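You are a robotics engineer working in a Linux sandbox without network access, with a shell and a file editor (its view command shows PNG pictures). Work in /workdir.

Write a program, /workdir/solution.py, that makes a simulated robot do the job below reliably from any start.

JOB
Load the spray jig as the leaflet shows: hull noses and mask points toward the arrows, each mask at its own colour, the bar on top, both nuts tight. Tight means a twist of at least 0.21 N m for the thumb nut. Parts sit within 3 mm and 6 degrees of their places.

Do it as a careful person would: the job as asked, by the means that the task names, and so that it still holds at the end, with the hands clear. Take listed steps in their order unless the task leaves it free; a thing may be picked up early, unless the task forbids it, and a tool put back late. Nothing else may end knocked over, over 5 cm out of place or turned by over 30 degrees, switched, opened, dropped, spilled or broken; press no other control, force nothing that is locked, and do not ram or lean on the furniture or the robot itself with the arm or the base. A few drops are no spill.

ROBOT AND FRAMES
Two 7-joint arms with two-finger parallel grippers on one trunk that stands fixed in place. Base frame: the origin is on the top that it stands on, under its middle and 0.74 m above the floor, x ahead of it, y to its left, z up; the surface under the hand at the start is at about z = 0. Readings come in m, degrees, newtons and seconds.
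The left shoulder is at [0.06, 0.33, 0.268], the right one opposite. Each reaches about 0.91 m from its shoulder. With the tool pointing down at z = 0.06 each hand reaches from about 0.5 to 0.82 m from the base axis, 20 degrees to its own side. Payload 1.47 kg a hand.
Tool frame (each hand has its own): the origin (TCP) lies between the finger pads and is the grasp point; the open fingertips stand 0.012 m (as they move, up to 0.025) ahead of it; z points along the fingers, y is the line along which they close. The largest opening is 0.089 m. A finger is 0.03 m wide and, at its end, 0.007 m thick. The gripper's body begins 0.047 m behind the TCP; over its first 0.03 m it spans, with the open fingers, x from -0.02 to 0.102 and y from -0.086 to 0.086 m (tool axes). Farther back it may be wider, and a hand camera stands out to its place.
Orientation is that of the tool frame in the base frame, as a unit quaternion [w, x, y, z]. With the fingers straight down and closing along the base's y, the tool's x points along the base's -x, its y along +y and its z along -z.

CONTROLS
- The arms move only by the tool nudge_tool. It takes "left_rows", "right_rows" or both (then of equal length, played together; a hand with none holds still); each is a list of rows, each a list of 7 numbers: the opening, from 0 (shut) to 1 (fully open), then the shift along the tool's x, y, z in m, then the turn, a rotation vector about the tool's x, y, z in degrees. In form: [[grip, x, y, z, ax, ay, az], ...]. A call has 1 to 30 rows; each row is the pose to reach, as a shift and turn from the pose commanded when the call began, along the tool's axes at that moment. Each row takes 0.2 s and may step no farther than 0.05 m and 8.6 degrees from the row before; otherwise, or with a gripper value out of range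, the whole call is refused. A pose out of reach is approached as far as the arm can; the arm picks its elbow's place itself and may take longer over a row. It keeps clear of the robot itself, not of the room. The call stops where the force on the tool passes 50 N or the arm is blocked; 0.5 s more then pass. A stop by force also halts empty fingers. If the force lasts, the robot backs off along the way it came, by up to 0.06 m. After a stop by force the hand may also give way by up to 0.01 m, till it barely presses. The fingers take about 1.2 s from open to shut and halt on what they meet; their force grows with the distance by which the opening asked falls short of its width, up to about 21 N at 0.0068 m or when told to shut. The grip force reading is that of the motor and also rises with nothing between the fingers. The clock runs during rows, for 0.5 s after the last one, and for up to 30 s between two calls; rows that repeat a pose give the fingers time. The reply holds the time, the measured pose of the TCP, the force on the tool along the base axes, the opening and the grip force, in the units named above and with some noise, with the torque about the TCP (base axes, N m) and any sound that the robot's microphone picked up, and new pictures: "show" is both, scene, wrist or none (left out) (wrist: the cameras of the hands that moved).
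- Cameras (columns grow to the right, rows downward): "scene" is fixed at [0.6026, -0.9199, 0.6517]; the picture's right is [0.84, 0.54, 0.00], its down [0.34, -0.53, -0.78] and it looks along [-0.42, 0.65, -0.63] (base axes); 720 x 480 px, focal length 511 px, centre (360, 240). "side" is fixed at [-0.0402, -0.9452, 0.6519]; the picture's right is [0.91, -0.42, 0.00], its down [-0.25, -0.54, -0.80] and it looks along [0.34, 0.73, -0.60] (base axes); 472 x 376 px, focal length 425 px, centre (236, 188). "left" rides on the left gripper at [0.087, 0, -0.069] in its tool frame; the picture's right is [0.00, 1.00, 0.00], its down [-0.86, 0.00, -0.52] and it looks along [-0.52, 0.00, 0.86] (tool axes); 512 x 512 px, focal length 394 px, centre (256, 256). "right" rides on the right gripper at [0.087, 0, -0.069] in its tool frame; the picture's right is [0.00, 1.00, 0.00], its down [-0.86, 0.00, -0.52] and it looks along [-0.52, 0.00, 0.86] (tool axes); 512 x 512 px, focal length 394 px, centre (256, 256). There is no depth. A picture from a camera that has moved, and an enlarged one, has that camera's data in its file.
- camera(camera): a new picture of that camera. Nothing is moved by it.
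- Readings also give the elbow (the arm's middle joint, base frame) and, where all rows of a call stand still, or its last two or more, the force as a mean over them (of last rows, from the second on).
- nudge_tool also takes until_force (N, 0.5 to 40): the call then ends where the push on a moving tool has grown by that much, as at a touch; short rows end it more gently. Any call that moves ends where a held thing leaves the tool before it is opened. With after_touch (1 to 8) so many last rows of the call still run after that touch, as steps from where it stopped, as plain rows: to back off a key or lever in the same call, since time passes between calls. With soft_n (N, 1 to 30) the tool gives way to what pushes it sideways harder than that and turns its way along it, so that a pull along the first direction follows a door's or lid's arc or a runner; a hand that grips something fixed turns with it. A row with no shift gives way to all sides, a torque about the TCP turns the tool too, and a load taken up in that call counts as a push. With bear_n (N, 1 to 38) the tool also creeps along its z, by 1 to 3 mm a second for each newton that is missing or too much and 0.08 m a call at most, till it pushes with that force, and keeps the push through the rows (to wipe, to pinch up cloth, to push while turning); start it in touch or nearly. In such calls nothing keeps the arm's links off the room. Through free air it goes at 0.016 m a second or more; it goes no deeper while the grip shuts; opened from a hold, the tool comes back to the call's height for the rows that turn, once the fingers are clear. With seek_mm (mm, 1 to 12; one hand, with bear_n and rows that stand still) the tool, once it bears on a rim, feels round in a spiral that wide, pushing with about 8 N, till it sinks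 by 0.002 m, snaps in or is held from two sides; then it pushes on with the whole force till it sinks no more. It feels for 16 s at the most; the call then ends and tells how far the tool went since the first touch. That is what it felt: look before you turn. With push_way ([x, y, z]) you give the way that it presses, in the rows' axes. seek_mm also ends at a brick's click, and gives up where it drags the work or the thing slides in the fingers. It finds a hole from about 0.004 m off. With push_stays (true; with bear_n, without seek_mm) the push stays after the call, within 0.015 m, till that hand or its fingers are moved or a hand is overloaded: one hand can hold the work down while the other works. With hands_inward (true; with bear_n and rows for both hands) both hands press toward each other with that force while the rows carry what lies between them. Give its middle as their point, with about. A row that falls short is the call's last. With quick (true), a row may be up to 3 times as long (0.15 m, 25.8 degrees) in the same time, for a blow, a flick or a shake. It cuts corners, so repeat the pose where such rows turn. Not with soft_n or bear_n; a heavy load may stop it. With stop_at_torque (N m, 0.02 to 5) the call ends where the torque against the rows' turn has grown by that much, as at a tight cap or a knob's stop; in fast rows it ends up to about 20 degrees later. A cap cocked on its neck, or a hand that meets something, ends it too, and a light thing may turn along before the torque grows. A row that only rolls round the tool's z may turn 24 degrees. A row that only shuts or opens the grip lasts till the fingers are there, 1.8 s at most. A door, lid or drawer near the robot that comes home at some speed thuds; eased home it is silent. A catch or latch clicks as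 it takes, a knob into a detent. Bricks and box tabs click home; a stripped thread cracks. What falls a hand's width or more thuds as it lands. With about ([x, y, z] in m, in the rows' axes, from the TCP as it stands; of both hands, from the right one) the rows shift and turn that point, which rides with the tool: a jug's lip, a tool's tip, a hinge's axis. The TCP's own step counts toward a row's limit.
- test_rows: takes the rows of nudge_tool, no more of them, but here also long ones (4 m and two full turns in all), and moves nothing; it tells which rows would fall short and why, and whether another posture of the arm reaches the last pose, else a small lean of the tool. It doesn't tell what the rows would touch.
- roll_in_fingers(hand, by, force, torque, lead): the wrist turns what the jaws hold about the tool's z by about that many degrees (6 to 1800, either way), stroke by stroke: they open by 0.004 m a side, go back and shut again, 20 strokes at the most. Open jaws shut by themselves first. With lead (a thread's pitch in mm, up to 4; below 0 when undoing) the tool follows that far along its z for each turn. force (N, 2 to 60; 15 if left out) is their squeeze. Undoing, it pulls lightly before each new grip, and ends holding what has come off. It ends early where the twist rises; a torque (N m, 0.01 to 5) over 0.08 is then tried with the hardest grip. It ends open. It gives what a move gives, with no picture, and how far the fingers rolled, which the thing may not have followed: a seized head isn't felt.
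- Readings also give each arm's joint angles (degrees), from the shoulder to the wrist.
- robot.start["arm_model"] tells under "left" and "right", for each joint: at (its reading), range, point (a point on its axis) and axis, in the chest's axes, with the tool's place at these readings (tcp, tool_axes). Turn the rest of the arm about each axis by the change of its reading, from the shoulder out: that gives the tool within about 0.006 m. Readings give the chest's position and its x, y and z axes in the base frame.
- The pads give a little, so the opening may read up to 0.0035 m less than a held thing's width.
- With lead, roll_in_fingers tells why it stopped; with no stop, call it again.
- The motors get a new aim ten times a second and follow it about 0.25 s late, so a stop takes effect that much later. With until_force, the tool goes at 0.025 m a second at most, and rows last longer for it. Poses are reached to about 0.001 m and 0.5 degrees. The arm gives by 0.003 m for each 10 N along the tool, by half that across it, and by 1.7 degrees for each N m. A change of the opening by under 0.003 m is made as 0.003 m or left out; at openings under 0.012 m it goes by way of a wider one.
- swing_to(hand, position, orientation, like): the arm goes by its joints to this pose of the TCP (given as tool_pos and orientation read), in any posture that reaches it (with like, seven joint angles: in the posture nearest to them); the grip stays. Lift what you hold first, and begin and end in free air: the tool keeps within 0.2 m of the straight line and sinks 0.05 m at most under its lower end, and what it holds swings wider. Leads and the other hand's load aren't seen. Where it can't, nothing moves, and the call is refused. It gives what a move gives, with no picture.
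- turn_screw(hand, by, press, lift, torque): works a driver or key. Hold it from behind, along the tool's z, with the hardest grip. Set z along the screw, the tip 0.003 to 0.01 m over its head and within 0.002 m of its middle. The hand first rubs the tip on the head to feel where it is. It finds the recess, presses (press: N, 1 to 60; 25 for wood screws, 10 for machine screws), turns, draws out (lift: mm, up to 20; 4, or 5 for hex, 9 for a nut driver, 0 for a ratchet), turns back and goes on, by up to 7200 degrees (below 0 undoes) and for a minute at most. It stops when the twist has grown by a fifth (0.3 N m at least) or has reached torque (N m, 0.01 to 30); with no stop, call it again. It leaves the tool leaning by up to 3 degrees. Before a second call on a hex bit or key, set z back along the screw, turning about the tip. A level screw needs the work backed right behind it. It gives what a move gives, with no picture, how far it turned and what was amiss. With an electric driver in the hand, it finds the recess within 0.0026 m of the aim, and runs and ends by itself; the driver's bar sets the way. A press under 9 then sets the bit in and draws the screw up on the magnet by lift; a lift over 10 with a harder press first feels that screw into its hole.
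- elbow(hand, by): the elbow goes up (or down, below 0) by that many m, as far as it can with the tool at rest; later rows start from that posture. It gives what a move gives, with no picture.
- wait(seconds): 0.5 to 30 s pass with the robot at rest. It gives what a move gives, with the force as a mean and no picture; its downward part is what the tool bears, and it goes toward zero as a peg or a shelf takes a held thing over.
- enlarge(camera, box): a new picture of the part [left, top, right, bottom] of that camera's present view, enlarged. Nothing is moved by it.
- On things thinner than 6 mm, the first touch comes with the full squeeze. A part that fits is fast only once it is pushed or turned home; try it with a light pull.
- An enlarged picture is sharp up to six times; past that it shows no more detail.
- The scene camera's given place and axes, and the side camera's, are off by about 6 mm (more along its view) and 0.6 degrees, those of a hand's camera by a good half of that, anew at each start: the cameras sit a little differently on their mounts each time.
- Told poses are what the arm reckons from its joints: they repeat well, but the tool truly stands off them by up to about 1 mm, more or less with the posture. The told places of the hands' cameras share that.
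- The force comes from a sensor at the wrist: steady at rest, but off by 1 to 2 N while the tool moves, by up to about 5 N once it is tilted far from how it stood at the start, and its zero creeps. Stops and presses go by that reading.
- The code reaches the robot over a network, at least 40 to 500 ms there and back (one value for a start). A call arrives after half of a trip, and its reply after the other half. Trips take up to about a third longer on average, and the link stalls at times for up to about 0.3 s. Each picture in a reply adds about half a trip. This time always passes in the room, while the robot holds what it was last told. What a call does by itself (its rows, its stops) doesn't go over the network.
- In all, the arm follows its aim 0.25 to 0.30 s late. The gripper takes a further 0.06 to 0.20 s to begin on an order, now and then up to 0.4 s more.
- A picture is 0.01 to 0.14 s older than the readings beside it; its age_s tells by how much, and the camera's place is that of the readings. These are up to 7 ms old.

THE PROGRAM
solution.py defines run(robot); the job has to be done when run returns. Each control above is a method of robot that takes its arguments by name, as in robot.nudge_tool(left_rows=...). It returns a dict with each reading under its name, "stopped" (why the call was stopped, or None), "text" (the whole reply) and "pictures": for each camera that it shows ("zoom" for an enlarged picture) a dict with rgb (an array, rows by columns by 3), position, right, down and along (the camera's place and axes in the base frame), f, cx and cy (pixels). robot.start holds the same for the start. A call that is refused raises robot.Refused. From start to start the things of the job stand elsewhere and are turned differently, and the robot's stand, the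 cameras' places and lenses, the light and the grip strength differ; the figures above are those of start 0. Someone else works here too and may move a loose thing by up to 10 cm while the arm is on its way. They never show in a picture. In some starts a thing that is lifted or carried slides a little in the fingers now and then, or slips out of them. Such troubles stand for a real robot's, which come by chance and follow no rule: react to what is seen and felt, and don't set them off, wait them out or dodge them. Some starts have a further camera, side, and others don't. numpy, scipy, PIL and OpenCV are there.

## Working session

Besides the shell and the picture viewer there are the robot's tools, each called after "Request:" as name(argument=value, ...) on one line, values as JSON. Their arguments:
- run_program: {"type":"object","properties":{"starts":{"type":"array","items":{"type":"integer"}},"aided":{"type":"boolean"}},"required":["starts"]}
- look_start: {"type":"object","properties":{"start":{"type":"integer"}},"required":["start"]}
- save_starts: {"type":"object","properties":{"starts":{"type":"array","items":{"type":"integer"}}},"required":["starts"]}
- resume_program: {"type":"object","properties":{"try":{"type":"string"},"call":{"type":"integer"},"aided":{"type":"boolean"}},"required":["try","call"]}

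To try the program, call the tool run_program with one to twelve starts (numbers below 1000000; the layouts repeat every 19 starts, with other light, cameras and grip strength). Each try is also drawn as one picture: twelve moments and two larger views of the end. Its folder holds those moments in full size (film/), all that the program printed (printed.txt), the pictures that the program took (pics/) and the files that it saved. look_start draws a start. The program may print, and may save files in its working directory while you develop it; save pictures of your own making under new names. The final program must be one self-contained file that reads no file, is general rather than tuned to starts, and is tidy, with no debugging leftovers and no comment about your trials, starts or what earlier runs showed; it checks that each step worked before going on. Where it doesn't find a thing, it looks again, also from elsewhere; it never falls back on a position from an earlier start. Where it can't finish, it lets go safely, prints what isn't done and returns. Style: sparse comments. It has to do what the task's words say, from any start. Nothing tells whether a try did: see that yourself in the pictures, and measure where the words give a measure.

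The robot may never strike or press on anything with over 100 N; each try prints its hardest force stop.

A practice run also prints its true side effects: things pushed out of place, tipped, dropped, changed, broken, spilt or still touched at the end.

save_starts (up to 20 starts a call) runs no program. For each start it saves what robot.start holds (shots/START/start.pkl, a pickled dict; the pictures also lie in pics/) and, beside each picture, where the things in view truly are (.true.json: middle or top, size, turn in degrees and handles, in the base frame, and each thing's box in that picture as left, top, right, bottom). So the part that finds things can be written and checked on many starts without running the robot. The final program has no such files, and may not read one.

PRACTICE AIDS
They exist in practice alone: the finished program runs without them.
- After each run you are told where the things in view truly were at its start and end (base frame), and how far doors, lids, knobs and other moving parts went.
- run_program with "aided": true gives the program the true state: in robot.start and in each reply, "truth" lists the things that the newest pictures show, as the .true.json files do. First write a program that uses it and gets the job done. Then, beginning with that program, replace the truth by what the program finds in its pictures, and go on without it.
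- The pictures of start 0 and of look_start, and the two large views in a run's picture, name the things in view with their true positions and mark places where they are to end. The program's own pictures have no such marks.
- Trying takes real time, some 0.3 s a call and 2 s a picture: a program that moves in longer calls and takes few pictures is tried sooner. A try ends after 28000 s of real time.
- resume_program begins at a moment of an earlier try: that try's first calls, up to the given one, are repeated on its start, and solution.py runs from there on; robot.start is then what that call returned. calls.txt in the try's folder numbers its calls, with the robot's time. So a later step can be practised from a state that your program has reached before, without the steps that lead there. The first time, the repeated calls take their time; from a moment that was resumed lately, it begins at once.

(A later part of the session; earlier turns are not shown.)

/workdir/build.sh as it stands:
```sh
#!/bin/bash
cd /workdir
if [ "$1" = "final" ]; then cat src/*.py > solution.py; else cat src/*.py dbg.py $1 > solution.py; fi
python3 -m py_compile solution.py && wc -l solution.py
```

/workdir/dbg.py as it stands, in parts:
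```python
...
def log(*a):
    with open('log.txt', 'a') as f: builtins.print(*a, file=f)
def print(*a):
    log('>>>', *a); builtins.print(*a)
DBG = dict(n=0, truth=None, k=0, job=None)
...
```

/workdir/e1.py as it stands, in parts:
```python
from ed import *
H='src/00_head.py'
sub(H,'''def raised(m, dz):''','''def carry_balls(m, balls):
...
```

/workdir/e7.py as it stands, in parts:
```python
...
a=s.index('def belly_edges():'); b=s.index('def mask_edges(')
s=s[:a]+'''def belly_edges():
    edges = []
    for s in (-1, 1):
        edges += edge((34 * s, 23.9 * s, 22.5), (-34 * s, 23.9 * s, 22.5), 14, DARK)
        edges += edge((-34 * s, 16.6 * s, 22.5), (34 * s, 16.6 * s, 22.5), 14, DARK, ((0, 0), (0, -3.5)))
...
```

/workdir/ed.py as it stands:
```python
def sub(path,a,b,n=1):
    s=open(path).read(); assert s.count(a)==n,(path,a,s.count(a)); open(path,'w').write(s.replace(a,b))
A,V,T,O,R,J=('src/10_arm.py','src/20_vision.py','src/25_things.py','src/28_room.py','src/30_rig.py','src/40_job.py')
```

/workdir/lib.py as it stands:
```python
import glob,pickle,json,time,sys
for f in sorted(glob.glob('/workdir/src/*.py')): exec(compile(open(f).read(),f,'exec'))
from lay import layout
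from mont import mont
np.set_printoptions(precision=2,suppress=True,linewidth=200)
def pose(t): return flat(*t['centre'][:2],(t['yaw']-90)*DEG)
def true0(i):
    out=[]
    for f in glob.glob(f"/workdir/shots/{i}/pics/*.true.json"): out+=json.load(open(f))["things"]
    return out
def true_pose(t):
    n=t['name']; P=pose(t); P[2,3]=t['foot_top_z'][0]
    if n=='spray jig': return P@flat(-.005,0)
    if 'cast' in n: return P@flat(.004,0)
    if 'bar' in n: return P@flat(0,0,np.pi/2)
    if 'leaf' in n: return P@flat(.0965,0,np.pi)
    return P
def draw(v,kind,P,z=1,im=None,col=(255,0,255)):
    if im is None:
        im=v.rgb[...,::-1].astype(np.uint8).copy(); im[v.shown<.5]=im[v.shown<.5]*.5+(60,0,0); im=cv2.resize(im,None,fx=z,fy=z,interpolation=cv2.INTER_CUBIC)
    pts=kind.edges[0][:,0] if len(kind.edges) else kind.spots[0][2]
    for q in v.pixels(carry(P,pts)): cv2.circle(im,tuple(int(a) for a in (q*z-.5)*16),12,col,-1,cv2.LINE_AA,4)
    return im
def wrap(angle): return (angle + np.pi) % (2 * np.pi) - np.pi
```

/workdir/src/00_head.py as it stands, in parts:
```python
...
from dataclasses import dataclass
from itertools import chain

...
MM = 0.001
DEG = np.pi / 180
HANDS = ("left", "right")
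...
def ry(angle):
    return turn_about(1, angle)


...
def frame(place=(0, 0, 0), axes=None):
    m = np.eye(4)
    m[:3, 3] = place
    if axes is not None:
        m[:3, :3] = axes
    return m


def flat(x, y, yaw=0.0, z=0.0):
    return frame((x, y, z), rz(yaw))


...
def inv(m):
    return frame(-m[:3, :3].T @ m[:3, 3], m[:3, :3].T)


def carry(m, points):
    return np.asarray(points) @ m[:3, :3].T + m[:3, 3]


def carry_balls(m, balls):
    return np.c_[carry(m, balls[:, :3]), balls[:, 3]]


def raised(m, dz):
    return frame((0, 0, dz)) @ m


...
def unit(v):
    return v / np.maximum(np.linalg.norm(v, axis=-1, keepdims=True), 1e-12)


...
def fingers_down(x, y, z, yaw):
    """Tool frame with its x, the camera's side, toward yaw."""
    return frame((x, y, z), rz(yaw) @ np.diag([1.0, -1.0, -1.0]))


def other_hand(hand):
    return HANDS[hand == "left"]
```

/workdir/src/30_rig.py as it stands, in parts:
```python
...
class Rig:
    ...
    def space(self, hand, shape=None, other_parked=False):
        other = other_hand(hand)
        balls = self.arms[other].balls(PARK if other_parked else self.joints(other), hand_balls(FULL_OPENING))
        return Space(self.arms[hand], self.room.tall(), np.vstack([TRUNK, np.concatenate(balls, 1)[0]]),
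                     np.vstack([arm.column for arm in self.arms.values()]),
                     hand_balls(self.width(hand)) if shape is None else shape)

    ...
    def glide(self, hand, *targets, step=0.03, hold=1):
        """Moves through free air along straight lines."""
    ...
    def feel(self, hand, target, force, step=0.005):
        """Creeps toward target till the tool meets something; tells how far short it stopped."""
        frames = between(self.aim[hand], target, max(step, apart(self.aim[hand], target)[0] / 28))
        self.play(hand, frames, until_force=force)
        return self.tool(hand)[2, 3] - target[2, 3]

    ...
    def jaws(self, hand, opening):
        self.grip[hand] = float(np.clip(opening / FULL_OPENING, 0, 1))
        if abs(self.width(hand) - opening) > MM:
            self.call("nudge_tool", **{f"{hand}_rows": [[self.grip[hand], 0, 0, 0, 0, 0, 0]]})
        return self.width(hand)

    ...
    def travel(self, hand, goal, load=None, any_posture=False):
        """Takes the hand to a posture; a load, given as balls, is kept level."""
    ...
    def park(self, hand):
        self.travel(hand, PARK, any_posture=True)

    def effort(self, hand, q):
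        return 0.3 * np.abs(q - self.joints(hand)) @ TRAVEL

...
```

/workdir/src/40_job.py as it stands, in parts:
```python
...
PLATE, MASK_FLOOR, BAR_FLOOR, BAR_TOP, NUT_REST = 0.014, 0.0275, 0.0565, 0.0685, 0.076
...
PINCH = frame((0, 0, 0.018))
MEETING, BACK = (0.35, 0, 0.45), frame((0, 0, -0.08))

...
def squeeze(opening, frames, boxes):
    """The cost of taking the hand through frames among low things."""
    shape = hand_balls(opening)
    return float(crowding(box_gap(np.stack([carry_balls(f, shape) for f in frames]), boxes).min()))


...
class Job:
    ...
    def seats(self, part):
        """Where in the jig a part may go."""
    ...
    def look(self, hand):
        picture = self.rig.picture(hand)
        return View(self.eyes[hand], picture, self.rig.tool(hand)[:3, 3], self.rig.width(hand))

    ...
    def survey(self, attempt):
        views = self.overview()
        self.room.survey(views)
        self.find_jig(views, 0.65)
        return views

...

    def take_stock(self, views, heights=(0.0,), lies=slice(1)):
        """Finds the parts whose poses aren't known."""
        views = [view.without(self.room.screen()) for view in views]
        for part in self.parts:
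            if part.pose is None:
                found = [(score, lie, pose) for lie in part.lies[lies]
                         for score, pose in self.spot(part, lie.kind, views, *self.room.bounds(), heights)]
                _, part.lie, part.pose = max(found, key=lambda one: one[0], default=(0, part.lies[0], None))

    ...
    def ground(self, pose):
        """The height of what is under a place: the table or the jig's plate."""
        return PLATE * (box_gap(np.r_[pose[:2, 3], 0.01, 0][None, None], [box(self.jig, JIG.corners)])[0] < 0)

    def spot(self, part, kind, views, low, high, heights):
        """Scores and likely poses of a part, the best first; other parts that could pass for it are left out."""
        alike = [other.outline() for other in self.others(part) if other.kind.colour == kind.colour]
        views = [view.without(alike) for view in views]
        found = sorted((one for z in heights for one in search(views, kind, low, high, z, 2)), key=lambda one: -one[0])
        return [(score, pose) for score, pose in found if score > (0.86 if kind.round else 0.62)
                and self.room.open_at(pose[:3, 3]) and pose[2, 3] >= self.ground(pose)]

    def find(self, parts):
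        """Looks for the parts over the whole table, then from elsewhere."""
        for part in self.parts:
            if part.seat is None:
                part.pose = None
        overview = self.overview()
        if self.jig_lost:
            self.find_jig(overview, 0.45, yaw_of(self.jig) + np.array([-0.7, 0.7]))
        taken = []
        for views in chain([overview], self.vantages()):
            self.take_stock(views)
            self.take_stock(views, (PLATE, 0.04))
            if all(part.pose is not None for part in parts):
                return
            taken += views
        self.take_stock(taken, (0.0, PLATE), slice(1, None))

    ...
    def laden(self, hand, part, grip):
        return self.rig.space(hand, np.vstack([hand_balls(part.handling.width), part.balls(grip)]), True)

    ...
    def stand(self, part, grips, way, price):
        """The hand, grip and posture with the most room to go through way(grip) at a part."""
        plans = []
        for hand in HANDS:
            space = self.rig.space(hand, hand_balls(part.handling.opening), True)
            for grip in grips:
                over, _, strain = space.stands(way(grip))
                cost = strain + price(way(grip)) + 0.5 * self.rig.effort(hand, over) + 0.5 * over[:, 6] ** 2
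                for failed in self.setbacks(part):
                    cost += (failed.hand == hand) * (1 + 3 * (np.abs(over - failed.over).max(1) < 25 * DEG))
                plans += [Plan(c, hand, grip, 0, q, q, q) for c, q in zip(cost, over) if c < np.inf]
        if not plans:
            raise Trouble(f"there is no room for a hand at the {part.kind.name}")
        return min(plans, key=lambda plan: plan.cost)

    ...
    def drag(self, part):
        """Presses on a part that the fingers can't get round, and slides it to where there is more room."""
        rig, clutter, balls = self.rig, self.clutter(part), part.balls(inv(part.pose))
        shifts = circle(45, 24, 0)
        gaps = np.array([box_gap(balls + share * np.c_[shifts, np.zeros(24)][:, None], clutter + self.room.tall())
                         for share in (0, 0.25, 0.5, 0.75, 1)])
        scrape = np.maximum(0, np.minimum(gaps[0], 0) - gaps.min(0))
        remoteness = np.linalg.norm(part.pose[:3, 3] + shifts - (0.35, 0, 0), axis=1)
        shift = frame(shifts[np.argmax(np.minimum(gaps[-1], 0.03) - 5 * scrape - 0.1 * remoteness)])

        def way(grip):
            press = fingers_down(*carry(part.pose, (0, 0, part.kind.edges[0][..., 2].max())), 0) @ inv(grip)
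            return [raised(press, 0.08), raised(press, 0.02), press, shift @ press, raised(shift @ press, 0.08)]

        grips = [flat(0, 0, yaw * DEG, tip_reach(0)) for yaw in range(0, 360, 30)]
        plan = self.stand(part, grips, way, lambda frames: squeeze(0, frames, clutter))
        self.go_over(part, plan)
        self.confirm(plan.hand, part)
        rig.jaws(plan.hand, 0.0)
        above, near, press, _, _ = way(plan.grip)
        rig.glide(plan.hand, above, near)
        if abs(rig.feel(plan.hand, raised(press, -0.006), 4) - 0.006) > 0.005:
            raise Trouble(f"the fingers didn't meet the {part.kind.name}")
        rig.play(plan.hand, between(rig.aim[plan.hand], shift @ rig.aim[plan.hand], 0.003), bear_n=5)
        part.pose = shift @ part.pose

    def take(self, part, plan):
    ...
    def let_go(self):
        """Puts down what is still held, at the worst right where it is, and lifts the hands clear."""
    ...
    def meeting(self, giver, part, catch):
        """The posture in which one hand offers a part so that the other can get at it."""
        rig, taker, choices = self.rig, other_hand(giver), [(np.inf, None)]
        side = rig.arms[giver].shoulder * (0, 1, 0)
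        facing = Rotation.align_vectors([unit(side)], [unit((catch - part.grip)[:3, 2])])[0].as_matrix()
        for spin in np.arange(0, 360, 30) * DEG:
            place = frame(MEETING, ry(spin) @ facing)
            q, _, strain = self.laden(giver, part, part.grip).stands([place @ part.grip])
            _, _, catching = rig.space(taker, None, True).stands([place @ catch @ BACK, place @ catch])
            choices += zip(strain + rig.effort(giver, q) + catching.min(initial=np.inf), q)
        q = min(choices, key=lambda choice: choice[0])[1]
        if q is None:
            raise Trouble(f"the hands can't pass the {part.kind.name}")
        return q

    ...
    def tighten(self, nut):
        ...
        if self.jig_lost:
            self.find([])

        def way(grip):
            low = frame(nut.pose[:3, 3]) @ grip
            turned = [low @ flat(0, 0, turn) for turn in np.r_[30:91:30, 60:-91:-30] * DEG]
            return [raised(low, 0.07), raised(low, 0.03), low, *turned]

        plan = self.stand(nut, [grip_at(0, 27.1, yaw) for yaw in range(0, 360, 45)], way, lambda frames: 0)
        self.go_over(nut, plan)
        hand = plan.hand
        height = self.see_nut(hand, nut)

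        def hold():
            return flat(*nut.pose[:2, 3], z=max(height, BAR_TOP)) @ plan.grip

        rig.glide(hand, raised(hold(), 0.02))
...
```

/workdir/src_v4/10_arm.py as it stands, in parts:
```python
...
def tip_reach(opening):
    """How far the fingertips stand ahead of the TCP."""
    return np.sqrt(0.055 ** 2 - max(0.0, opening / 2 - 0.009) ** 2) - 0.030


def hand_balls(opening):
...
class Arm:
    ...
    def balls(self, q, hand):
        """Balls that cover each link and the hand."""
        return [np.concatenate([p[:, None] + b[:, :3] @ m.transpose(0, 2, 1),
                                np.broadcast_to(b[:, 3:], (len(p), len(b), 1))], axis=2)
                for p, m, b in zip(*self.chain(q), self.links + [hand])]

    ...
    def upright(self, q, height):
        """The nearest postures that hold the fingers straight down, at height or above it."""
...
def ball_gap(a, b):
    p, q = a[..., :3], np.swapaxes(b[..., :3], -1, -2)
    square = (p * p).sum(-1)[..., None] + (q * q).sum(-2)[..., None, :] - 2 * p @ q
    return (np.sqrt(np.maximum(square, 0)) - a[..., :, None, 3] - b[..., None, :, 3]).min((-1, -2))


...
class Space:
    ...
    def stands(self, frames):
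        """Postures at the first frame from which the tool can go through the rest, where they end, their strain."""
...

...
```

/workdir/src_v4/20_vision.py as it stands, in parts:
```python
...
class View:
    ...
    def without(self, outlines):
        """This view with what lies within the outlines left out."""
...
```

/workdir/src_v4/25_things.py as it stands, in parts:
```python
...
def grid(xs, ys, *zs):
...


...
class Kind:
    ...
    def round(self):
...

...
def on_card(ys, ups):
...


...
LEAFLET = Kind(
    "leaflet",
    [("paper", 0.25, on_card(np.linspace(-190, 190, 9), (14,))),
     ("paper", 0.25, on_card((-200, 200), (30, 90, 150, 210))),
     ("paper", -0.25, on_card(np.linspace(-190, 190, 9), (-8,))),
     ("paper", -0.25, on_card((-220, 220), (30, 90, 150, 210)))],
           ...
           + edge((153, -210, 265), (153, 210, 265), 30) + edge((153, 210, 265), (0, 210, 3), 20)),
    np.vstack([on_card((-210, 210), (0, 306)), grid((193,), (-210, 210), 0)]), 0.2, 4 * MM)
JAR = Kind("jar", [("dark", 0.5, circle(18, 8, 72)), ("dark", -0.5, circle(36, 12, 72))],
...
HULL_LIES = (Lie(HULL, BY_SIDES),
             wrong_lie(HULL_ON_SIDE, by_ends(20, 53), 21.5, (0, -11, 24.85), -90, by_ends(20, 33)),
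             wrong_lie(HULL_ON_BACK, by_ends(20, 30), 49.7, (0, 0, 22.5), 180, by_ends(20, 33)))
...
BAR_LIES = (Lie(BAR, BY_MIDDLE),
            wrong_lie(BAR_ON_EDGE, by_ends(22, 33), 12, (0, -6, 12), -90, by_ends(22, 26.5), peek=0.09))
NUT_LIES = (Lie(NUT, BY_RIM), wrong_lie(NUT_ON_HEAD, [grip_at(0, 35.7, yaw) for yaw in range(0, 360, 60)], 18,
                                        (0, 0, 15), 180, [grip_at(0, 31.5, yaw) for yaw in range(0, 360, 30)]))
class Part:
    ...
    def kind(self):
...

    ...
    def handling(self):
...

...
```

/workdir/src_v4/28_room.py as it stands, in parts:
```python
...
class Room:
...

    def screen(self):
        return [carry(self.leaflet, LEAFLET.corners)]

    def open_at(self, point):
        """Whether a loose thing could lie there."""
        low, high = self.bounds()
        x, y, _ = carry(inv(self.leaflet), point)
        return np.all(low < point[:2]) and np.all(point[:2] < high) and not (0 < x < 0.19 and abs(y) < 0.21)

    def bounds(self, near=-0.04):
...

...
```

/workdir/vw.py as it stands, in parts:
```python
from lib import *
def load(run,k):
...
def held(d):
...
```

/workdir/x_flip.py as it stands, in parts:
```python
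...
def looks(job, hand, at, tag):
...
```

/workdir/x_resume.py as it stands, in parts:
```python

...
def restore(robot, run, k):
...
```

```bash
cd /workdir; grep -n 'held thing left' -B10 -A42 runs/053_start205/log.txt | sed -n '1,75p' | cut -c1-190; echo; grep -n 'has shifted' -B8 -A10 runs/053_start208/log.txt | cut -c1-190; sed -n '459,470p' runs/052_start205/calls.txt; ls runs/052_start205/film
```

```text
152-   #319 roll -> left [  30.    0.   30.  141.   -0.   39. -150.] right [ -0. -25.   0.  75.   0. 100.  -0.] (0.0s)
153-      v063 see_jig jig 0.95/1 moved [ 0.3 -0.3 -0. ] [ 0.   0.  -0.1] err [ 1.2 -0.1  0.2] [0.  0.  0.3]
154-      v063 see_nut nut 0.99/2 moved [-0.4 -0.1 -7.7] [ 0.   0.  -0.1] err [-0.1 -0.3 -0.3] [ 0.   0.  31.3]
155-#321 t=763 load  
156-#321 t=763 plan nut 
157-   #321 plan -> right 5.2 grip [ 0.   0.  27.1] yaw 60 goal 2 (1.4s)
158-#321 t=763 take nut 
159-   #325 POSTURE right from [ -0. -25.   0.  75.   0. 100.  -0.] asked [ 64.   2. -28. 132.   1.  46. -25.] got [ 53.   2. -17. 132.   1.  46. -25.]
160-      v064 see_loose nut 0.97/8 moved [-2.3  0.3  0. ] [ 0.  0. -0.] err [-0.1 -0.4  0. ] [   0.   -0. -167.]
161-   #332 feel -> 0.2 mm (0.0s)
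162:   #335 t=790 nudge_tool: stopped in row 5 (right hand): the held thing left the tool; the commanded pose is now the measured one
163:>>> fasten: stopped in row 5 (right hand): the held thing left the tool; the commanded pose is now the measured one
164-#335 t=790 put_down right nut 
165-#336 t=792 load  
166-#336 t=792 find  
167-#345 t=808 plan nut 
168-   #345 plan -> right 6.8 grip [ 0.   0.  27.1] yaw 60 goal 2 (1.4s)
169-#345 t=808 take nut 
170-      v070 see_loose upturned nut 0.93/8 moved [-1.7  0.2  0. ] [ 0. -0.  0.] err [ 0.2 -0.3  0. ] [   0.   -0. -101.]
171->>> fasten: the upturned nut lies otherwise than planned for
172-#349 t=817 load  
173-#349 t=817 turn_over upturned nut 
174-#349 t=817 plan upturned nut 
175-   #349 plan -> left 0.9 grip [ 0.   0.  35.7] yaw 0 goal 0 (0.1s)
176-#349 t=817 take upturned nut 
177-      v071 see_loose upturned nut 0.96/8 moved [-0.5 -0.6 -0. ] [-0.  0.  0.] err [-0.3  0.3  0. ] [  -0.   -0. -101.]
178-   #363 feel -> -0.3 mm (0.0s)
179-   #369 POSTURE right from [ -0. -25.   0.  75.   0. 100.   0.] asked [ 34. -43. -22. 113.  30.  72.  70.] got [-19. -36.   2. 109.  57.  93.  51.]
180-   #377 feel -> -0.2 mm (0.0s)
181->>> fasten: the nut had to be turned over
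182-#381 t=877 put_down right nut 
183-#383 t=880 convey right nut 
184-   #386 t=890 nudge_tool: stopped in row 28 (right hand): touch
185-   #386 feel -> 5.5 mm (0.0s)
186-#388 t=894 load  
187-#388 t=894 plan nut 
188-   #388 plan -> right 5.3 grip [ 0.   0.  27.1] yaw -60 goal 2 (1.7s)
189-#388 t=894 take nut 
190-      v073 see_loose nut 0.96/8 moved [ 0.2 -0.7  0. ] [-0. -0.  0.] err [ 0.3 -0.1  0. ] [ -0.   0. -76.]
191-   #394 feel -> -0.7 mm (0.0s)
192-      v075 see_held nut 1.00/1 moved [ 0.2  0.  -1.1] [-0.1 -0.  -0. ] err [ 1.2 -0.3 -0. ] [ -0.    0.1 -76. ]
193-#399 t=913 convey right nut 
194-#400 t=916 insert right nut 
195-      v076 see_held nut 1.00/1 moved [-0.  0. -0.] [0.  0.1 0. ] err [ 1.   0.5 -0.1] [  0.3   0.2 -76.8]
196-      v076 see_jig jig 0.76/1 moved [-0.1 -0.6  0.2] [ 0.   0.  -0.6] err [ 0.8 -0.9  0.5] [ 0.   0.  -0.3]
197-      v076 see_stud jig 1.00/1 moved [-0.2  1.  -0. ] [0. 0. 0.] err [0.6 0.1 0.4] [ 0.   0.  -0.3]
198-      v077 see_held nut 0.98/1 moved [-0. -0. -0.] [-0. -0. -0.] err [ 1.   0.4 -0.3] [ -0.2  -0.4 -76.3]
199-   #410 t=932 nudge_tool: stopped in row 9 (right hand): touch
200-   #410 feel -> 3.2 mm (0.0s)
201-      v077 check_seat nut 0.00/0 moved [0. 0. 0.] [0. 0. 0.] err [-0.  -0.3  0.4] [  0.    0.  -76.3]
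202-#411 t=933 tighten nut 
203-      v078 see_jig jig 0.81/8 moved [ 1.7 -0.3 -0.1] [ 0.   0.  -0.5] err [ 2.3 -0.2  0.4] [ 0.   0.  -0.8]
204-      v078 see_nut nut 0.99/9 moved [-0.8  0.4 -0.7] [ 0.   0.  -0.5] err [ 0.1  0.6 -0.3] [  0.    0.  -76.8]
205-   #417 feel -> 0.4 mm (0.0s)

5-#27 t=43 calibrate right {'attempt': 0}
6-#42 t=68 load  {'attempt': 0}
7-#42 t=68 plan hull 
8-   #42 plan -> left 11.6 grip [-14.    0.   34.8] yaw 180 goal 0 (1.7s)
9-#42 t=68 take hull 
10-      v015 see_loose hull 0.91/1 moved [2.1 1.  0.2] [ 0.  -0.   4.1] err [-1.  -0.3  0.2] [ 0.  -0.  -0.1]
11-   #52 feel -> 0.1 mm (0.0s)
12-      v017 see_held hull 0.46/24 moved [0. 0. 0.] [0. 0. 0.] err [ 1.1  0.3 21.2] [ 0.4 -0.1  0.8]
13:>>> load: the hull has shifted in the fingers
14-#57 t=101 put_down left hull 
15-   #60 t=108 nudge_tool: stopped in row 25 (left hand): touch
16-   #60 feel -> 20.4 mm (0.0s)
17-#62 t=111 load  {'attempt': 1}
18-#62 t=111 plan hull 
19-   #62 plan -> left 13.6 grip [-14.    0.   31.8] yaw 180 goal 1 (1.9s)
20-#62 t=111 take hull 
21-      v018 see_loose hull 0.87/24 moved [-0.3 -0.4 -0.1] [-0.   0.  -4.1] err [-0.3 -0.7  0. ] [-0.   0.  -2.2]
22-   #71 feel -> 0.2 mm (0.0s)
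23-      v020 see_held hull 0.71/24 moved [-1.1 -0.5 -4.3] [-0.7  9.6  0. ] err [-0.1 -0.2 10.1] [-0.8  9.2  0.7]
459 1049.8 s swing_to
460 1052.0 s swing_to
461 1053.1 s nudge_tool
462 1055.9 s swing_to
463 1058.0 s swing_to
464 1059.2 s nudge_tool
465 1063.0 s swing_to
466 1064.1 s nudge_tool
467 1067.1 s swing_to
468 1068.2 s nudge_tool
469 1071.6 s swing_to
470 1072.8 s nudge_tool
00_0s.png
01_53s.png
02_114s.png
03_186s.png
04_288s.png
05_446s.png
06_651s.png
07_867s.png
08_1067s.png
09_1322s.png
10_1628s.png
11_1955s.png
```

```bash
cd /workdir; sed -n 23,40p runs/053_start208/log.txt | cut -c1-190; cat > t61.py <<'E'
from vw import *
import re
# swivel of hulls in the fingers at the first look after the lift, by grip
rows=[]
for f in sorted(glob.glob('runs/0[2-5]*/log.txt')):
    run=f.split('/')[1]; L=open(f).read()
    if int(run[:3])<28: continue
    for m in re.finditer(r'take hull \n(?:(?!take ).*\n)*?.*v(\d+) see_held hull (\S+)/',L):
        try: d=load(run,int(m[1]))
        except Exception as e: continue
        ps=[p for p in d['parts'] if p[0]=='hull' and p[2] is not None and p[3] is None and p[1] is not None]
        if not ps or not d['truth']: continue
        p=min(ps,key=lambda p:np.linalg.norm((p[1]-d['view'].tool)[:2,3])); g=p[2]; t=held(d)
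        pitch=np.degrees(np.arctan2(-g[0,2],-g[2,2]))
        rows.append((round(g[0,3]/MM),round(g[2,3]/MM),round(pitch),t['tilt'],run,m[2]))
import collections
S=collections.defaultdict(list)
for r in rows: S[r[:3]].append(r[3])
for k,v in sorted(S.items()): print(k,len(v),sorted(v)[-12:])
E
python3 t61.py
```

```text
      v020 see_held hull 0.71/24 moved [-1.1 -0.5 -4.3] [-0.7  9.6  0. ] err [-0.1 -0.2 10.1] [-0.8  9.2  0.7]
#76 t=135 convey left hull 
#77 t=138 insert left hull 
      v021 see_held hull 0.85/12 moved [-0.8 -0.  -0.4] [-0.1  2.7  0. ] err [0.3 0.2 0.8] [-0.2  2.5  0.7]
      v021 see_jig jig 0.90/1 moved [-0.1 -0.3 -0.4] [ 0.  0. -0.] err [ 0.1 -0.4 -0.4] [ 0.   0.  -0.1]
      v022 see_held hull 0.90/12 moved [-0.2 -0.   0.1] [-0.1  0.1 -0.1] err [0.7 0.1 0.1] [-0.2 -0.   0.5]
   #87 t=150 nudge_tool: stopped in row 10 (left hand): touch
   #87 feel -> 4.1 mm (0.0s)
      v023 see_jig jig 0.92/1 moved [ 0.2 -0.   0.1] [0. 0. 0.] err [ 0.3 -0.5 -0.4] [ 0.   0.  -0.1]
      v023 check_seat hull 0.92/2 moved [-0.9 -0.   0.3] [ 0.  -0.5 -0.8] err [ 0.2 -0.4 -0.1] [ 0.  -0.5  0.1]
#90 t=153 load  {'attempt': 0}
#90 t=153 plan hull 
   #90 plan -> left 6.7 grip [-14.    0.   31.8] yaw 0 goal 1 (1.6s)
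#90 t=153 take hull 
      v024 see_loose hull 0.89/9 moved [ 1.  -1.6  0.2] [-0.  0.  2.] err [0.8 0.7 0.2] [-0.   0.  -0.3]
   #99 feel -> -0.2 mm (0.0s)
      v026 see_held hull 0.92/4 moved [ 0.3  0.1 -0.7] [ 0.  -1.6  0. ] err [ 1.3  0.  -0.2] [-0.1 -1.4 -0.1]
#105 t=177 convey left hull 
(-30, 34, 0) 9 [0, 0, 0, 0, 0, 0, 0, 1, 1]
(-14, 32, 0) 148 [0, 1, 1, 1, 1, 1, 3, 3, 3, 5, 12, 21]
(-14, 35, -18) 18 [0, 0, 0, 0, 0, 0, 0, 0, 0, 19, 20, 20]
(0, 32, 0) 5 [0, 0, 0, 0, 0]
(0, 35, 18) 2 [0, 0]
(14, 34, 0) 3 [0, 0, 0]
(14, 36, 18) 3 [0, 0, 1]
```

```bash
cd /workdir; cat > x1.py <<'E'
def run(robot):
    job = restore(robot, '053_start205', 63)
    job.tight = [n for n in job.nuts if n.seat is not None]
    nut, = [n for n in job.nuts if n.seat is None]
    job.find([nut])
    log('found', nut.pose)
    job.rig.park('left'); job.rig.jaws('right', .044)
    looks(job, 'right', (0.462, 0.010), 'nut')
E
cat x_resume.py x_flip.py x1.py > x2.py; ./build.sh x2.py
```

```text
2033 solution.py
```

Request:
resume_program(try="052_start205", call=500, aided=true)

```text
start 205: the program ran to its end; ended at 1246 s after 42 calls; force stops 0; side effects: none; picture: runs/054_start205/film.png
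truly, at the start (base frame, m): spray jig middle [0.262, 0.13, 0.041], turned -90.0 degrees; plain sand casting middle [0.207, 0.358, 0.011], turned 102.0 degrees; green spray mask middle [0.251, -0.334, 0.015], turned 144.0 degrees; plain sand casting middle [0.259, 0.457, 0.011], turned -61.0 degrees; brown spray mask middle [0.439, -0.177, 0.015], turned -13.0 degrees; plain sand casting middle [0.213, 0.589, 0.011], turned 61.0 degrees; white spray mask middle [0.077, -0.195, 0.015], turned 109.0 degrees; clamp bar middle [0.392, 0.136, 0.006], turned -84.0 degrees; thumb nut middle [0.364, 0.383, 0.008], turned 68.0 degrees; thumb nut middle [0.412, -0.074, 0.008], turned -103.0 degrees; spray jig leaflet middle [0.55, 0.214, 0.133], turned -86.0 degrees; green paint jar middle [0.606, -0.19, 0.036], turned -102.0 degrees; brown paint jar middle [0.618, -0.265, 0.036], turned -88.0 degrees; white paint jar middle [0.606, -0.34, 0.036], turned -74.0 degrees
truly, at the end (base frame, m): spray jig middle [0.262, 0.13, 0.041], turned -90.0 degrees; plain sand casting middle [0.271, 0.13, 0.025], turned -90.0 degrees; green spray mask middle [0.267, 0.219, 0.042], turned -90.0 degrees; plain sand casting middle [0.271, 0.22, 0.025], turned -90.0 degrees; brown spray mask middle [0.267, 0.13, 0.042], turned -90.0 degrees; plain sand casting middle [0.271, 0.04, 0.025], turned -90.0 degrees; white spray mask middle [0.267, 0.039, 0.042], turned -90.0 degrees; clamp bar middle [0.267, 0.131, 0.063], turned -90.0 degrees; thumb nut middle [0.267, -0.018, 0.076], turned -33.0 degrees; thumb nut middle [0.348, -0.572, 0.008], turned 50.0 degrees; spray jig leaflet middle [0.55, 0.214, 0.133], turned -86.0 degrees; green paint jar middle [0.606, -0.19, 0.036], turned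 -102.0 degrees; brown paint jar middle [0.618, -0.265, 0.036], turned -88.0 degrees; white paint jar middle [0.606, -0.34, 0.036], turned -74.0 degrees
```

```bash
cd /workdir; export OMP_NUM_THREADS=1 OPENBLAS_NUM_THREADS=1; cat > t62.py <<'E'
from vw import *
class R: 
    start=pickle.load(open('shots/0/start.pkl','rb'))
def full_job(run,k):
    d=load(run,k); j=Job(R()); j.jig=d['jig']
    j.room.survey([load(run,i)['view'] for i in range(1,5)])
    for p,(n,pose,grip,seat) in zip(j.parts,d['parts']): p.pose,p.grip,p.seat=pose,grip,seat
    j.rig.state=d['state']
    return j,d
if __name__=='__main__':
  for run in ('053_start205','051_start123','051_start124','051_start127'):
    j,d=full_job(run,20); rig=j.rig
    print(run,'leaflet',j.room.leaflet[:2,3],'jig',j.jig[:2,3],'right',j.room.right)
    for part,lie in ((j.nuts[0],NUT_LIES[1]),(j.hulls[0],HULL_LIES[1]),(j.bar,BAR_LIES[1])):
        part.lie=lie; part.grip=lie.handling.grips[0][1]
        shape,holding=hand_balls(part.lies[0].handling.opening),inv(lie.upright)@part.grip
        grip=max(lie.catches,key=lambda g:ball_gap(carry_balls(holding,shape),carry_balls(g,shape))); catch=lie.upright@grip
        for giver in HANDS:
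          out=[]
          for x in (.3,.35):
            for z in (.18,.22,.27,.33,.45):
                side=rig.arms[giver].shoulder*(0,1,0); taker=other_hand(giver)
                facing=Rotation.align_vectors([unit(side)],[unit((catch-part.grip)[:3,2])])[0].as_matrix(); best=np.inf
                for spin in np.arange(0,360,30)*DEG:
                    place=frame((x,0,z),ry(spin)@facing)
                    q,_,s=j.laden(giver,part,part.grip).stands([place@part.grip]); _,_,c=rig.space(taker,None,True).stands([place@catch@BACK,place@catch])
                    best=min(best,s.min(initial=np.inf)+c.min(initial=np.inf))
                out.append(best)
          print('  ',lie.kind.name,giver,np.round(out,1))
E
time python3 t62.py
```

```text
053_start205 leaflet [0.46 0.21] jig [0.27 0.13] right -0.4720000000000001
   upturned nut left [ inf  4.6  2.9  4.6  1.7  4.1 10.   2.   3.   2. ]
   upturned nut right [inf 5.4 2.9 7.5 1.7 4.8 3.8 2.  3.4 2. ]
   hull on its side left [1.3 1.2 0.8 0.6 0.4 1.  0.8 0.9 0.6 0.5]
   hull on its side right [1.1 1.2 0.7 0.6 0.4 1.5 0.9 0.7 0.7 0.4]
   bar on its edge left [1.2 1.3 0.9 0.6 0.4 1.  0.9 0.9 0.6 0.5]
   bar on its edge right [1.2 1.2 0.8 0.6 0.4 1.7 1.  0.8 0.7 0.5]
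051_start123 leaflet [0.38 0.02] jig [ 0.22 -0.02] right -0.6220000000000002
   upturned nut left [inf 4.6 2.9 7.5 1.7 4.8 5.1 2.  5.1 2.3]
   upturned nut right [ inf  5.4  2.9  inf  2.2  5.  10.   inf  3.   5.8]
   hull on its side left [1.5 1.5 1.  0.8 0.5 1.6 1.7 1.3 1.3 0.7]
   hull on its side right [2.2 1.5 1.1 0.8 0.6 1.7 2.1 1.8 0.9 0.7]
   bar on its edge left [3.1 1.6 1.  0.9 0.5 4.2 3.1 1.9 1.3 0.7]
   bar on its edge right [3.4 1.9 1.2 0.9 0.6 6.3 6.7 2.1 1.  0.7]
051_start124 leaflet [0.52 0.03] jig [0.32 0.03] right -0.5700000000000002
   upturned nut left [inf 4.6 2.9 7.5 1.7 5.  6.2 2.  5.1 2.3]
   upturned nut right [ inf  5.4  2.9  6.8  1.7  5.  10.   2.   3.   4.1]
   hull on its side left [1.3 1.5 1.  0.8 0.4 1.  0.8 1.2 0.6 0.6]
   hull on its side right [1.2 1.2 0.7 0.8 0.4 0.8 0.9 0.7 0.7 0.5]
   bar on its edge left [1.2 1.5 0.9 0.8 0.5 1.  0.9 1.4 0.6 0.6]
   bar on its edge right [1.4 1.3 0.7 0.8 0.4 0.9 1.  0.8 0.7 0.5]
051_start127 leaflet [0.5  0.11] jig [0.24 0.07] right -0.5240000000000001
   upturned nut left [ inf  4.6  2.9  5.6  1.7  5.  10.1  2.   3.4  2.3]
   upturned nut right [inf 5.4 2.9 6.2 1.7 5.  7.7 2.  3.4 2. ]
   hull on its side left [1.3 1.2 0.8 0.6 0.4 1.5 0.8 0.9 0.6 0.5]
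   hull on its side right [1.1 1.2 0.7 0.6 0.4 0.8 0.9 0.7 0.7 0.4]
   bar on its edge left [1.2 0.6 0.9 0.6 0.4 1.6 0.9 0.9 0.6 0.5]
   bar on its edge right [1.2 1.2 0.7 0.6 0.4 0.9 1.  0.8 0.7 0.5]
real	1m16.461s
user	1m15.927s
sys	0m0.396s
```

```bash
cd /workdir; rm -rf src_v5; cp -r src src_v5; python3 - <<'E'
from ed import *
sub(O,'''    def screen(self):
        return [carry(self.leaflet, LEAFLET.corners)]
''','''    def screen(self, margin=0):
        """The leaflet's outline, less a margin in mm at its foot."""
        return [carry(self.leaflet, np.vstack([on_card((-210, 210), (margin, 306)), grid((193,), (-210, 210), 0)]))]
''')
sub(O,'not (0 < x < 0.19 and','not (0.01 < x < 0.19 and')
sub(T,'''    np.vstack([on_card((-210, 210), (0, 306)), grid((193,), (-210, 210), 0)]), 0.2, 4 * MM)''','''    on_card((-210, 210), (0, 306)), 0.2, 4 * MM)''')
sub(J,'''    def take_stock(self, views, heights=(0.0,), lies=slice(1)):
        """Finds the parts whose poses aren't known."""
        views = [view.without(self.room.screen()) for view in views]
        for part in self.parts:
            if part.pose is None:
                found = [(score, lie, pose) for lie in part.lies[lies]
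                         for score, pose in self.spot(part, lie.kind, views, *self.room.bounds(), heights)]
''','''    def take_stock(self, views, heights=(0.0,), last_resort=False):
        """Finds the parts whose poses aren't known; as a last resort also fallen or half hidden ones."""
        views = [view.without(self.room.screen(35)) for view in views]
        for part in self.parts:
            if part.pose is None:
                found = [(score, lie, pose) for lie in (part.lies if last_resort else part.lies[:1])
                         for score, pose in self.spot(part, lie.kind, views, *self.room.bounds(), heights)
                         if last_resort or score > 0.86 or not lie.kind.round]
''')
sub(J,'''        return [(score, pose) for score, pose in found if score > (0.86 if kind.round else 0.62)
                and self.room.open_at(pose[:3, 3]) and pose[2, 3] >= self.ground(pose)]
''','''        return [(score, pose) for score, pose in found
                if score > 0.62 and self.room.open_at(pose[:3, 3]) and pose[2, 3] >= self.ground(pose)]
''')
sub(J,'self.take_stock(taken, (0.0, PLATE), slice(1, None))','self.take_stock(taken, (0.0, PLATE), last_resort=True)')
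sub(J,'''        grips = [flat(0, 0, yaw * DEG, tip_reach(0)) for yaw in range(0, 360, 30)]
        plan = self.stand(part, grips, way, lambda frames: squeeze(0, frames, clutter))
''','''        def price(grip):
            return squeeze(0, way(grip), clutter) + abs(grip[0, 3]) / 0.01

        grips = [flat(x * MM, 0, yaw * DEG, tip_reach(0)) for x in (0, -11, 11) for yaw in range(0, 360, 30)]
        plan = self.stand(part, grips, way, price)
''')
sub(J,'cost = strain + price(way(grip)) + 0.5','cost = strain + price(grip) + 0.5')
sub(J,'way, lambda frames: 0)','way, lambda grip: 0)')
sub(J,'MEETING, BACK = (0.35, 0, 0.45), frame((0, 0, -0.08))','MEETINGS, BACK = ((0.3, 0, 0.27), (0.35, 0, 0.27), (0.35, 0, 0.45)), frame((0, 0, -0.08))')
sub(J,'''        """The posture in which one hand offers a part so that the other can get at it."""''','''        """The posture in which one hand offers a part so that the other can get at it, low down if possible."""''')
sub(J,'''        for spin in np.arange(0, 360, 30) * DEG:
            place = frame(MEETING, ry(spin) @ facing)
''','''        for point, spin in product(MEETINGS, np.arange(0, 360, 30) * DEG):
            place = frame(point, ry(spin) @ facing)
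''')
sub(J,'choices += zip(strain + rig.effort(giver, q) + catching.min(initial=np.inf), q)','choices += zip(strain + rig.effort(giver, q) + catching.min(initial=np.inf) + 20 * point[2], q)')
sub('src/00_head.py','from itertools import chain','from itertools import chain, product')
E
grep -n 'LEAFLET.corners' src/*.py; grep -n "def drag" -A32 src/40_job.py
```

```text
443:    def drag(self, part):
444-        """Presses on a part that the fingers can't get round, and slides it to where there is more room."""
445-        rig, clutter, balls = self.rig, self.clutter(part), part.balls(inv(part.pose))
446-        shifts = circle(45, 24, 0)
447-        gaps = np.array([box_gap(balls + share * np.c_[shifts, np.zeros(24)][:, None], clutter + self.room.tall())
448-                         for share in (0, 0.25, 0.5, 0.75, 1)])
449-        scrape = np.maximum(0, np.minimum(gaps[0], 0) - gaps.min(0))
450-        remoteness = np.linalg.norm(part.pose[:3, 3] + shifts - (0.35, 0, 0), axis=1)
451-        shift = frame(shifts[np.argmax(np.minimum(gaps[-1], 0.03) - 5 * scrape - 0.1 * remoteness)])
452-
453-        def way(grip):
454-            press = fingers_down(*carry(part.pose, (0, 0, part.kind.edges[0][..., 2].max())), 0) @ inv(grip)
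455-            return [raised(press, 0.08), raised(press, 0.02), press, shift @ press, raised(shift @ press, 0.08)]
456-
457-        def price(grip):
458-            return squeeze(0, way(grip), clutter) + abs(grip[0, 3]) / 0.01
459-
460-        grips = [flat(x * MM, 0, yaw * DEG, tip_reach(0)) for x in (0, -11, 11) for yaw in range(0, 360, 30)]
461-        plan = self.stand(part, grips, way, price)
462-        self.go_over(part, plan)
463-        self.confirm(plan.hand, part)
464-        rig.jaws(plan.hand, 0.0)
465-        above, near, press, _, _ = way(plan.grip)
466-        rig.glide(plan.hand, above, near)
467-        if abs(rig.feel(plan.hand, raised(press, -0.006), 4) - 0.006) > 0.005:
468-            raise Trouble(f"the fingers didn't meet the {part.kind.name}")
469-        rig.play(plan.hand, between(rig.aim[plan.hand], shift @ rig.aim[plan.hand], 0.003), bear_n=5)
470-        part.pose = shift @ part.pose
471-
472-    def take(self, part, plan):
473-        rig, hand, name = self.rig, plan.hand, part.kind.name
474-        self.go_over(part, plan)
475-        self.confirm(hand, part)
```

```bash
cd /workdir; python3 - <<'E'
from ed import *
sub(O,'''    def screen(self, margin=0):
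        """The leaflet's outline, less a margin in mm at its foot."""
        return [carry(self.leaflet, np.vstack([on_card((-210, 210), (margin, 306)), grid((193,), (-210, 210), 0)]))]
''','''    def screen(self, margin=0.0):
        """The leaflet's outline, less a margin at its foot."""
        return [carry(self.leaflet, np.maximum(LEAFLET.corners, (margin, -1, 0)))]
''')
sub(T,'''    on_card((-210, 210), (0, 306)), 0.2, 4 * MM)''','''    np.vstack([on_card((-210, 210), (0, 306)), grid((193,), (-210, 210), 0)]), 0.2, 4 * MM)''')
sub(J,'self.room.screen(35)','self.room.screen(0.02)')
E
cat > x_foot.py <<'E'
def drop_at_foot(job, part, x, y, z):
    """experiment: let a part go close to the leaflet's foot"""
    rig = job.rig
    far = [job.room.leaflet @ flat(-0.05, y, yaw * DEG) for yaw in range(0, 360, 30)]
    for _ in range(4):
        try:
            plan = job.plan(part, far); job.take(part, plan); break
        except Trouble as t: print('setup', t); job.let_go(); job.find([part])
    hand = plan.hand
    tool = job.room.leaflet @ fingers_down(-0.05, y, 0.135, np.pi)
    q, _, s = job.laden(hand, part, part.grip).stands([tool, raised(tool, -0.07)])
    rig.travel(hand, q[(s + rig.effort(hand, q)).argmin()], part.balls(part.grip))
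    end = job.room.leaflet @ fingers_down(x, y, z + 0.0271, np.pi)
    rig.glide(hand, job.room.leaflet @ fingers_down(-0.05, y, z + 0.0271, np.pi))
    rig.feel(hand, end, 3)
    rig.jaws(hand, 0.044); job.held = None
    rig.glide(hand, job.room.leaflet @ fingers_down(x - 0.03, y, 0.135, np.pi))
    job.look(hand)
    print('lies', [(carry(inv(job.room.leaflet), t['centre']) / MM, t['tilt']) for t in DBG['truth'] if 'nut' in t['name'] and t['centre'][2] < .05])
    part.pose = None; job.tried = []
E
cat > x1.py <<'E'
def run(robot):
    job = restore(robot, '053_start205', 63)
    job.tight = [n for n in job.nuts if n.seat is not None]
    nut, = [n for n in job.nuts if n.seat is None]
    for x, y, z in ((-0.003, -0.17, 0.024), (-0.0, -0.06, 0.03), (-0.008, -0.19, 0.014)):
        job.find([nut])
        drop_at_foot(job, nut, x, y, z)
        for attempt in range(6):
            try:
                job.find([nut]) if nut.pose is None else None
                if nut.pose is not None and not nut.fallen and job.plan(nut, [job.jig @ s for s in job.seats(nut)]):
                    print('can be taken', nut.pose[:3, 3] / MM); break
                job.load(job.nuts, attempt)
            except Trouble as t:
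                print(t); job.let_go()
E
cat x_resume.py x_flip.py x_foot.py x1.py > x2.py; ./build.sh x2.py
```

```text
2065 solution.py
```

Request:
resume_program(try="053_start205", call=321, aided=true)

```text
start 205: the program ran to its end; ended at 1232 s after 203 calls; force stops 0; side effects: none; picture: runs/055_start205/film.png
truly, at the start (base frame, m): spray jig middle [0.262, 0.13, 0.041], turned -90.0 degrees; plain sand casting middle [0.207, 0.358, 0.011], turned 102.0 degrees; green spray mask middle [0.251, -0.334, 0.015], turned 144.0 degrees; plain sand casting middle [0.259, 0.457, 0.011], turned -61.0 degrees; brown spray mask middle [0.439, -0.177, 0.015], turned -13.0 degrees; plain sand casting middle [0.213, 0.589, 0.011], turned 61.0 degrees; white spray mask middle [0.077, -0.195, 0.015], turned 109.0 degrees; clamp bar middle [0.392, 0.136, 0.006], turned -84.0 degrees; thumb nut middle [0.364, 0.383, 0.008], turned 68.0 degrees; thumb nut middle [0.412, -0.074, 0.008], turned -103.0 degrees; spray jig leaflet middle [0.55, 0.214, 0.133], turned -86.0 degrees; green paint jar middle [0.606, -0.19, 0.036], turned -102.0 degrees; brown paint jar middle [0.618, -0.265, 0.036], turned -88.0 degrees; white paint jar middle [0.606, -0.34, 0.036], turned -74.0 degrees
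truly, at the end (base frame, m): 
lies [(array([  -3.2, -169.8,   32. ]), 0)]
can be taken [423.5  26.5   0. ]
setup the upturned nut lies otherwise than planned for
setup the upturned nut lies otherwise than planned for
setup the upturned nut lies otherwise than planned for
setup the upturned nut lies otherwise than planned for
lies [(array([  -3.2, -169.8,   32. ]), 0)]
can be taken [423.5  26.5   0. ]
setup the upturned nut lies otherwise than planned for
setup the upturned nut lies otherwise than planned for
setup the upturned nut lies otherwise than planned for
setup the upturned nut lies otherwise than planned for
lies [(array([  -3.2, -169.8,   32. ]), 0)]
can be taken [425.   26.5   0. ]
```

```bash
cd /workdir; cut -c1-200 runs/055_start205/log.txt | head -60; python3 - <<'E'
from vw import *
for k in range(1,30):
    try: d=load('055_start205',k)
    except: break
    s=d['state']; h=d['hand']
    print(k,d['n'],h,s[h+'_tool_pos'],s[h+'_width'],[(t['centre'],t['tilt']) for t in d['truth'] if 'nut' in t['name'] and t['centre'][0]>.3])
E
```

```text
#0 t=769 find  
#9 t=788 plan nut 
   #9 plan -> left 3.9 grip [ 0.   0.  27.1] yaw -60 goal 0 (7.4s)
#9 t=788 take nut 
      v005 see_loose nut 0.99/8 moved [-2.4 -0.4  0. ] [-0. -0.  0.] err [-0.2  0.3  0. ] [  -0.    0. -167.]
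   #19 feel -> 0.3 mm (0.0s)
      v007 see_held nut 0.98/1 moved [ 0.  -0.1  0.1] [-0.6 -0.3  0. ] err [ 0.1  0.  -0. ] [  -0.4    0.5 -167.1]
   #28 feel -> -0.0 mm (0.0s)
>>> lies [(array([  -3.2, -169.8,   32. ]), 0)]
#31 t=835 find  
#41 t=855 plan nut 
   #41 plan -> right 4.3 grip [ 0.   0.  27.1] yaw 180 goal 2 (1.9s)
>>> can be taken [423.5  26.5   0. ]
#41 t=855 find  
#49 t=872 plan nut 
   #49 plan -> right 4.0 grip [ 0.   0.  27.1] yaw 180 goal 0 (5.5s)
#49 t=872 take nut 
      v017 see_loose upturned nut 0.93/8 moved [-2.8  0.7  0. ] [ 0. -0.  0.] err [-31.7  26.9 -24. ] [  0.  -0. -51.]
>>> setup the upturned nut lies otherwise than planned for
#53 t=886 find  
#63 t=906 plan nut 
   #63 plan -> right 4.0 grip [ 0.   0.  27.1] yaw 180 goal 0 (5.6s)
#63 t=906 take nut 
      v022 see_loose upturned nut 0.90/8 moved [-2.9  0.6  0. ] [ 0. -0. -0.] err [-31.8  26.8 -24. ] [  0.  -0. -51.]
>>> setup the upturned nut lies otherwise than planned for
#67 t=920 find  
#77 t=940 plan nut 
   #77 plan -> right 4.1 grip [ 0.   0.  27.1] yaw 180 goal 0 (5.4s)
#77 t=940 take nut 
      v027 see_loose upturned nut 0.92/8 moved [-1.1  0.8  0. ] [ 0. -0.  0.] err [-31.6  26.7 -24. ] [  0.  -0. -51.]
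>>> setup the upturned nut lies otherwise than planned for
#81 t=954 find  
#91 t=974 plan nut 
   #91 plan -> right 4.1 grip [ 0.   0.  27.1] yaw 180 goal 0 (5.3s)
#91 t=974 take nut 
      v032 see_loose upturned nut 0.92/8 moved [-1.3  1.   0. ] [ 0. -0. -0.] err [-31.5  27.  -24. ] [ -0.  -0. -51.]
>>> setup the upturned nut lies otherwise than planned for
#95 t=988 find  
   #109 feel -> -0.3 mm (0.0s)
>>> lies [(array([  -3.2, -169.8,   32. ]), 0)]
#112 t=1023 find  
#122 t=1042 plan nut 
   #122 plan -> right 4.3 grip [ 0.   0.  27.1] yaw 180 goal 2 (1.9s)
>>> can be taken [423.5  26.5   0. ]
#122 t=1042 find  
#130 t=1060 plan nut 
   #130 plan -> left 3.5 grip [ 0.   0.  27.1] yaw 180 goal 0 (5.8s)
#130 t=1060 take nut 
      v046 see_loose upturned nut 0.93/8 moved [-1.3  0.6  0. ] [ 0. -0.  0.] err [-31.8  26.8 -24. ] [  0.  -0. -51.]
>>> setup the upturned nut lies otherwise than planned for
#134 t=1076 find  
#144 t=1095 plan nut 
   #144 plan -> left 3.5 grip [ 0.   0.  27.1] yaw 180 goal 0 (6.0s)
#144 t=1095 take nut 
      v051 see_loose upturned nut 0.92/8 moved [-1.5  0.5  0. ] [ 0. -0. -0.] err [-32.1  26.8 -24. ] [  0.  -0. -51.]
>>> setup the upturned nut lies otherwise than planned for
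#148 t=1110 find  
#158 t=1129 plan nut 
   #158 plan -> left 3.5 grip [ 0.   0.  27.1] yaw 180 goal 0 (5.6s)
#158 t=1129 take nut 
1 3 left [0.3861, 0.3295, 0.6595] 0.0888 [([0.412, -0.074, 0.008], 0)]
2 5 left [0.3861, 0.3296, 0.6593] 0.0 [([0.412, -0.074, 0.008], 0)]
3 7 right [0.3852, -0.3298, 0.6594] 0.0888 [([0.412, -0.074, 0.008], 0)]
4 9 right [0.3852, -0.3298, 0.6592] 0.0 [([0.412, -0.074, 0.008], 0)]
5 13 left [0.4143, -0.0744, 0.1319] 0.0437 [([0.412, -0.074, 0.008], 0)]
6 15 left [0.4127, -0.0764, 0.0679] 0.0437 [([0.412, -0.074, 0.008], 0)]
7 24 left [0.4119, -0.075, 0.132] 0.0291 [([0.412, -0.075, 0.112], 0)]
8 31 left [0.4326, 0.0322, 0.1343] 0.044 []
9 35 left [0.3855, 0.3301, 0.6595] 0.0888 []
10 37 left [0.3856, 0.3301, 0.6594] 0.0 []
11 39 right [0.3851, -0.3305, 0.6591] 0.0888 []
12 41 right [0.3851, -0.3305, 0.659] 0.0 []
13 43 left [0.3856, 0.3301, 0.6592] 0.0888 []
14 45 left [0.3857, 0.3303, 0.6592] 0.0 []
15 47 right [0.3851, -0.3304, 0.6592] 0.0888 []
16 49 right [0.3851, -0.3304, 0.659] 0.0 []
17 53 right [0.4251, 0.0265, 0.1321] 0.0437 []
18 57 left [0.3855, 0.33, 0.6601] 0.0888 []
19 59 left [0.3855, 0.3301, 0.66] 0.0 []
20 61 right [0.3855, -0.3295, 0.6594] 0.0888 []
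21 63 right [0.3856, -0.3294, 0.6593] 0.0 []
22 67 right [0.4247, 0.0262, 0.1322] 0.0437 []
23 71 left [0.3855, 0.33, 0.6598] 0.0888 []
24 73 left [0.3855, 0.33, 0.6597] 0.0 []
25 75 right [0.3861, -0.3302, 0.6594] 0.0888 []
26 77 right [0.3861, -0.3302, 0.6593] 0.0 []
27 81 right [0.4237, 0.0266, 0.132] 0.044 []
28 85 left [0.3855, 0.3301, 0.6595] 0.0888 []
29 87 left [0.3854, 0.3302, 0.6592] 0.0 []
```

```bash
cd /workdir; python3 - <<'E'
from vw import *
ims=[]
for k in (7,8,11,17):
    d=load('055_start205',k); print(k,len(d['truth']),d['state']['text'][-200:].replace('\n',' | '))
    ims.append(d['pic']['rgb'][...,::-1])
cv2.imwrite('v/a.png',cv2.resize(np.hstack(ims),None,fx=.7,fy=.7,interpolation=cv2.INTER_AREA))
E
```

```text
7 14 ow: [-0.0171, -0.3311, 0.556] | left joints allow a turn about the tool's z of: [200.0, -190.0] | chest position: [-0.0001, -0.0001, 0.2679] | chest axes: [[1.0, 0.0, 0.0], [0.0, 1.0, 0.0], [0.0, 0.0, 1.0]]
8 0 bow: [-0.0171, -0.3311, 0.556] | left joints allow a turn about the tool's z of: [40.0, -310.0] | chest position: [-0.0001, -0.0001, 0.2679] | chest axes: [[1.0, 0.0, 0.0], [0.0, 1.0, 0.0], [0.0, 0.0, 1.0]]
11 0 w: [-0.0171, -0.3311, 0.556] | right joints allow a turn about the tool's z of: [190.0, -190.0] | chest position: [-0.0001, -0.0001, 0.2679] | chest axes: [[1.0, 0.0, 0.0], [0.0, 1.0, 0.0], [0.0, 0.0, 1.0]]
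17 0 lbow: [0.1528, -0.25, 0.5389] | right joints allow a turn about the tool's z of: [320.0, -40.0] | chest position: [-0.0001, -0.0001, 0.2679] | chest axes: [[1.0, 0.0, 0.0], [0.0, 1.0, 0.0], [0.0, 0.0, 1.0]]
```

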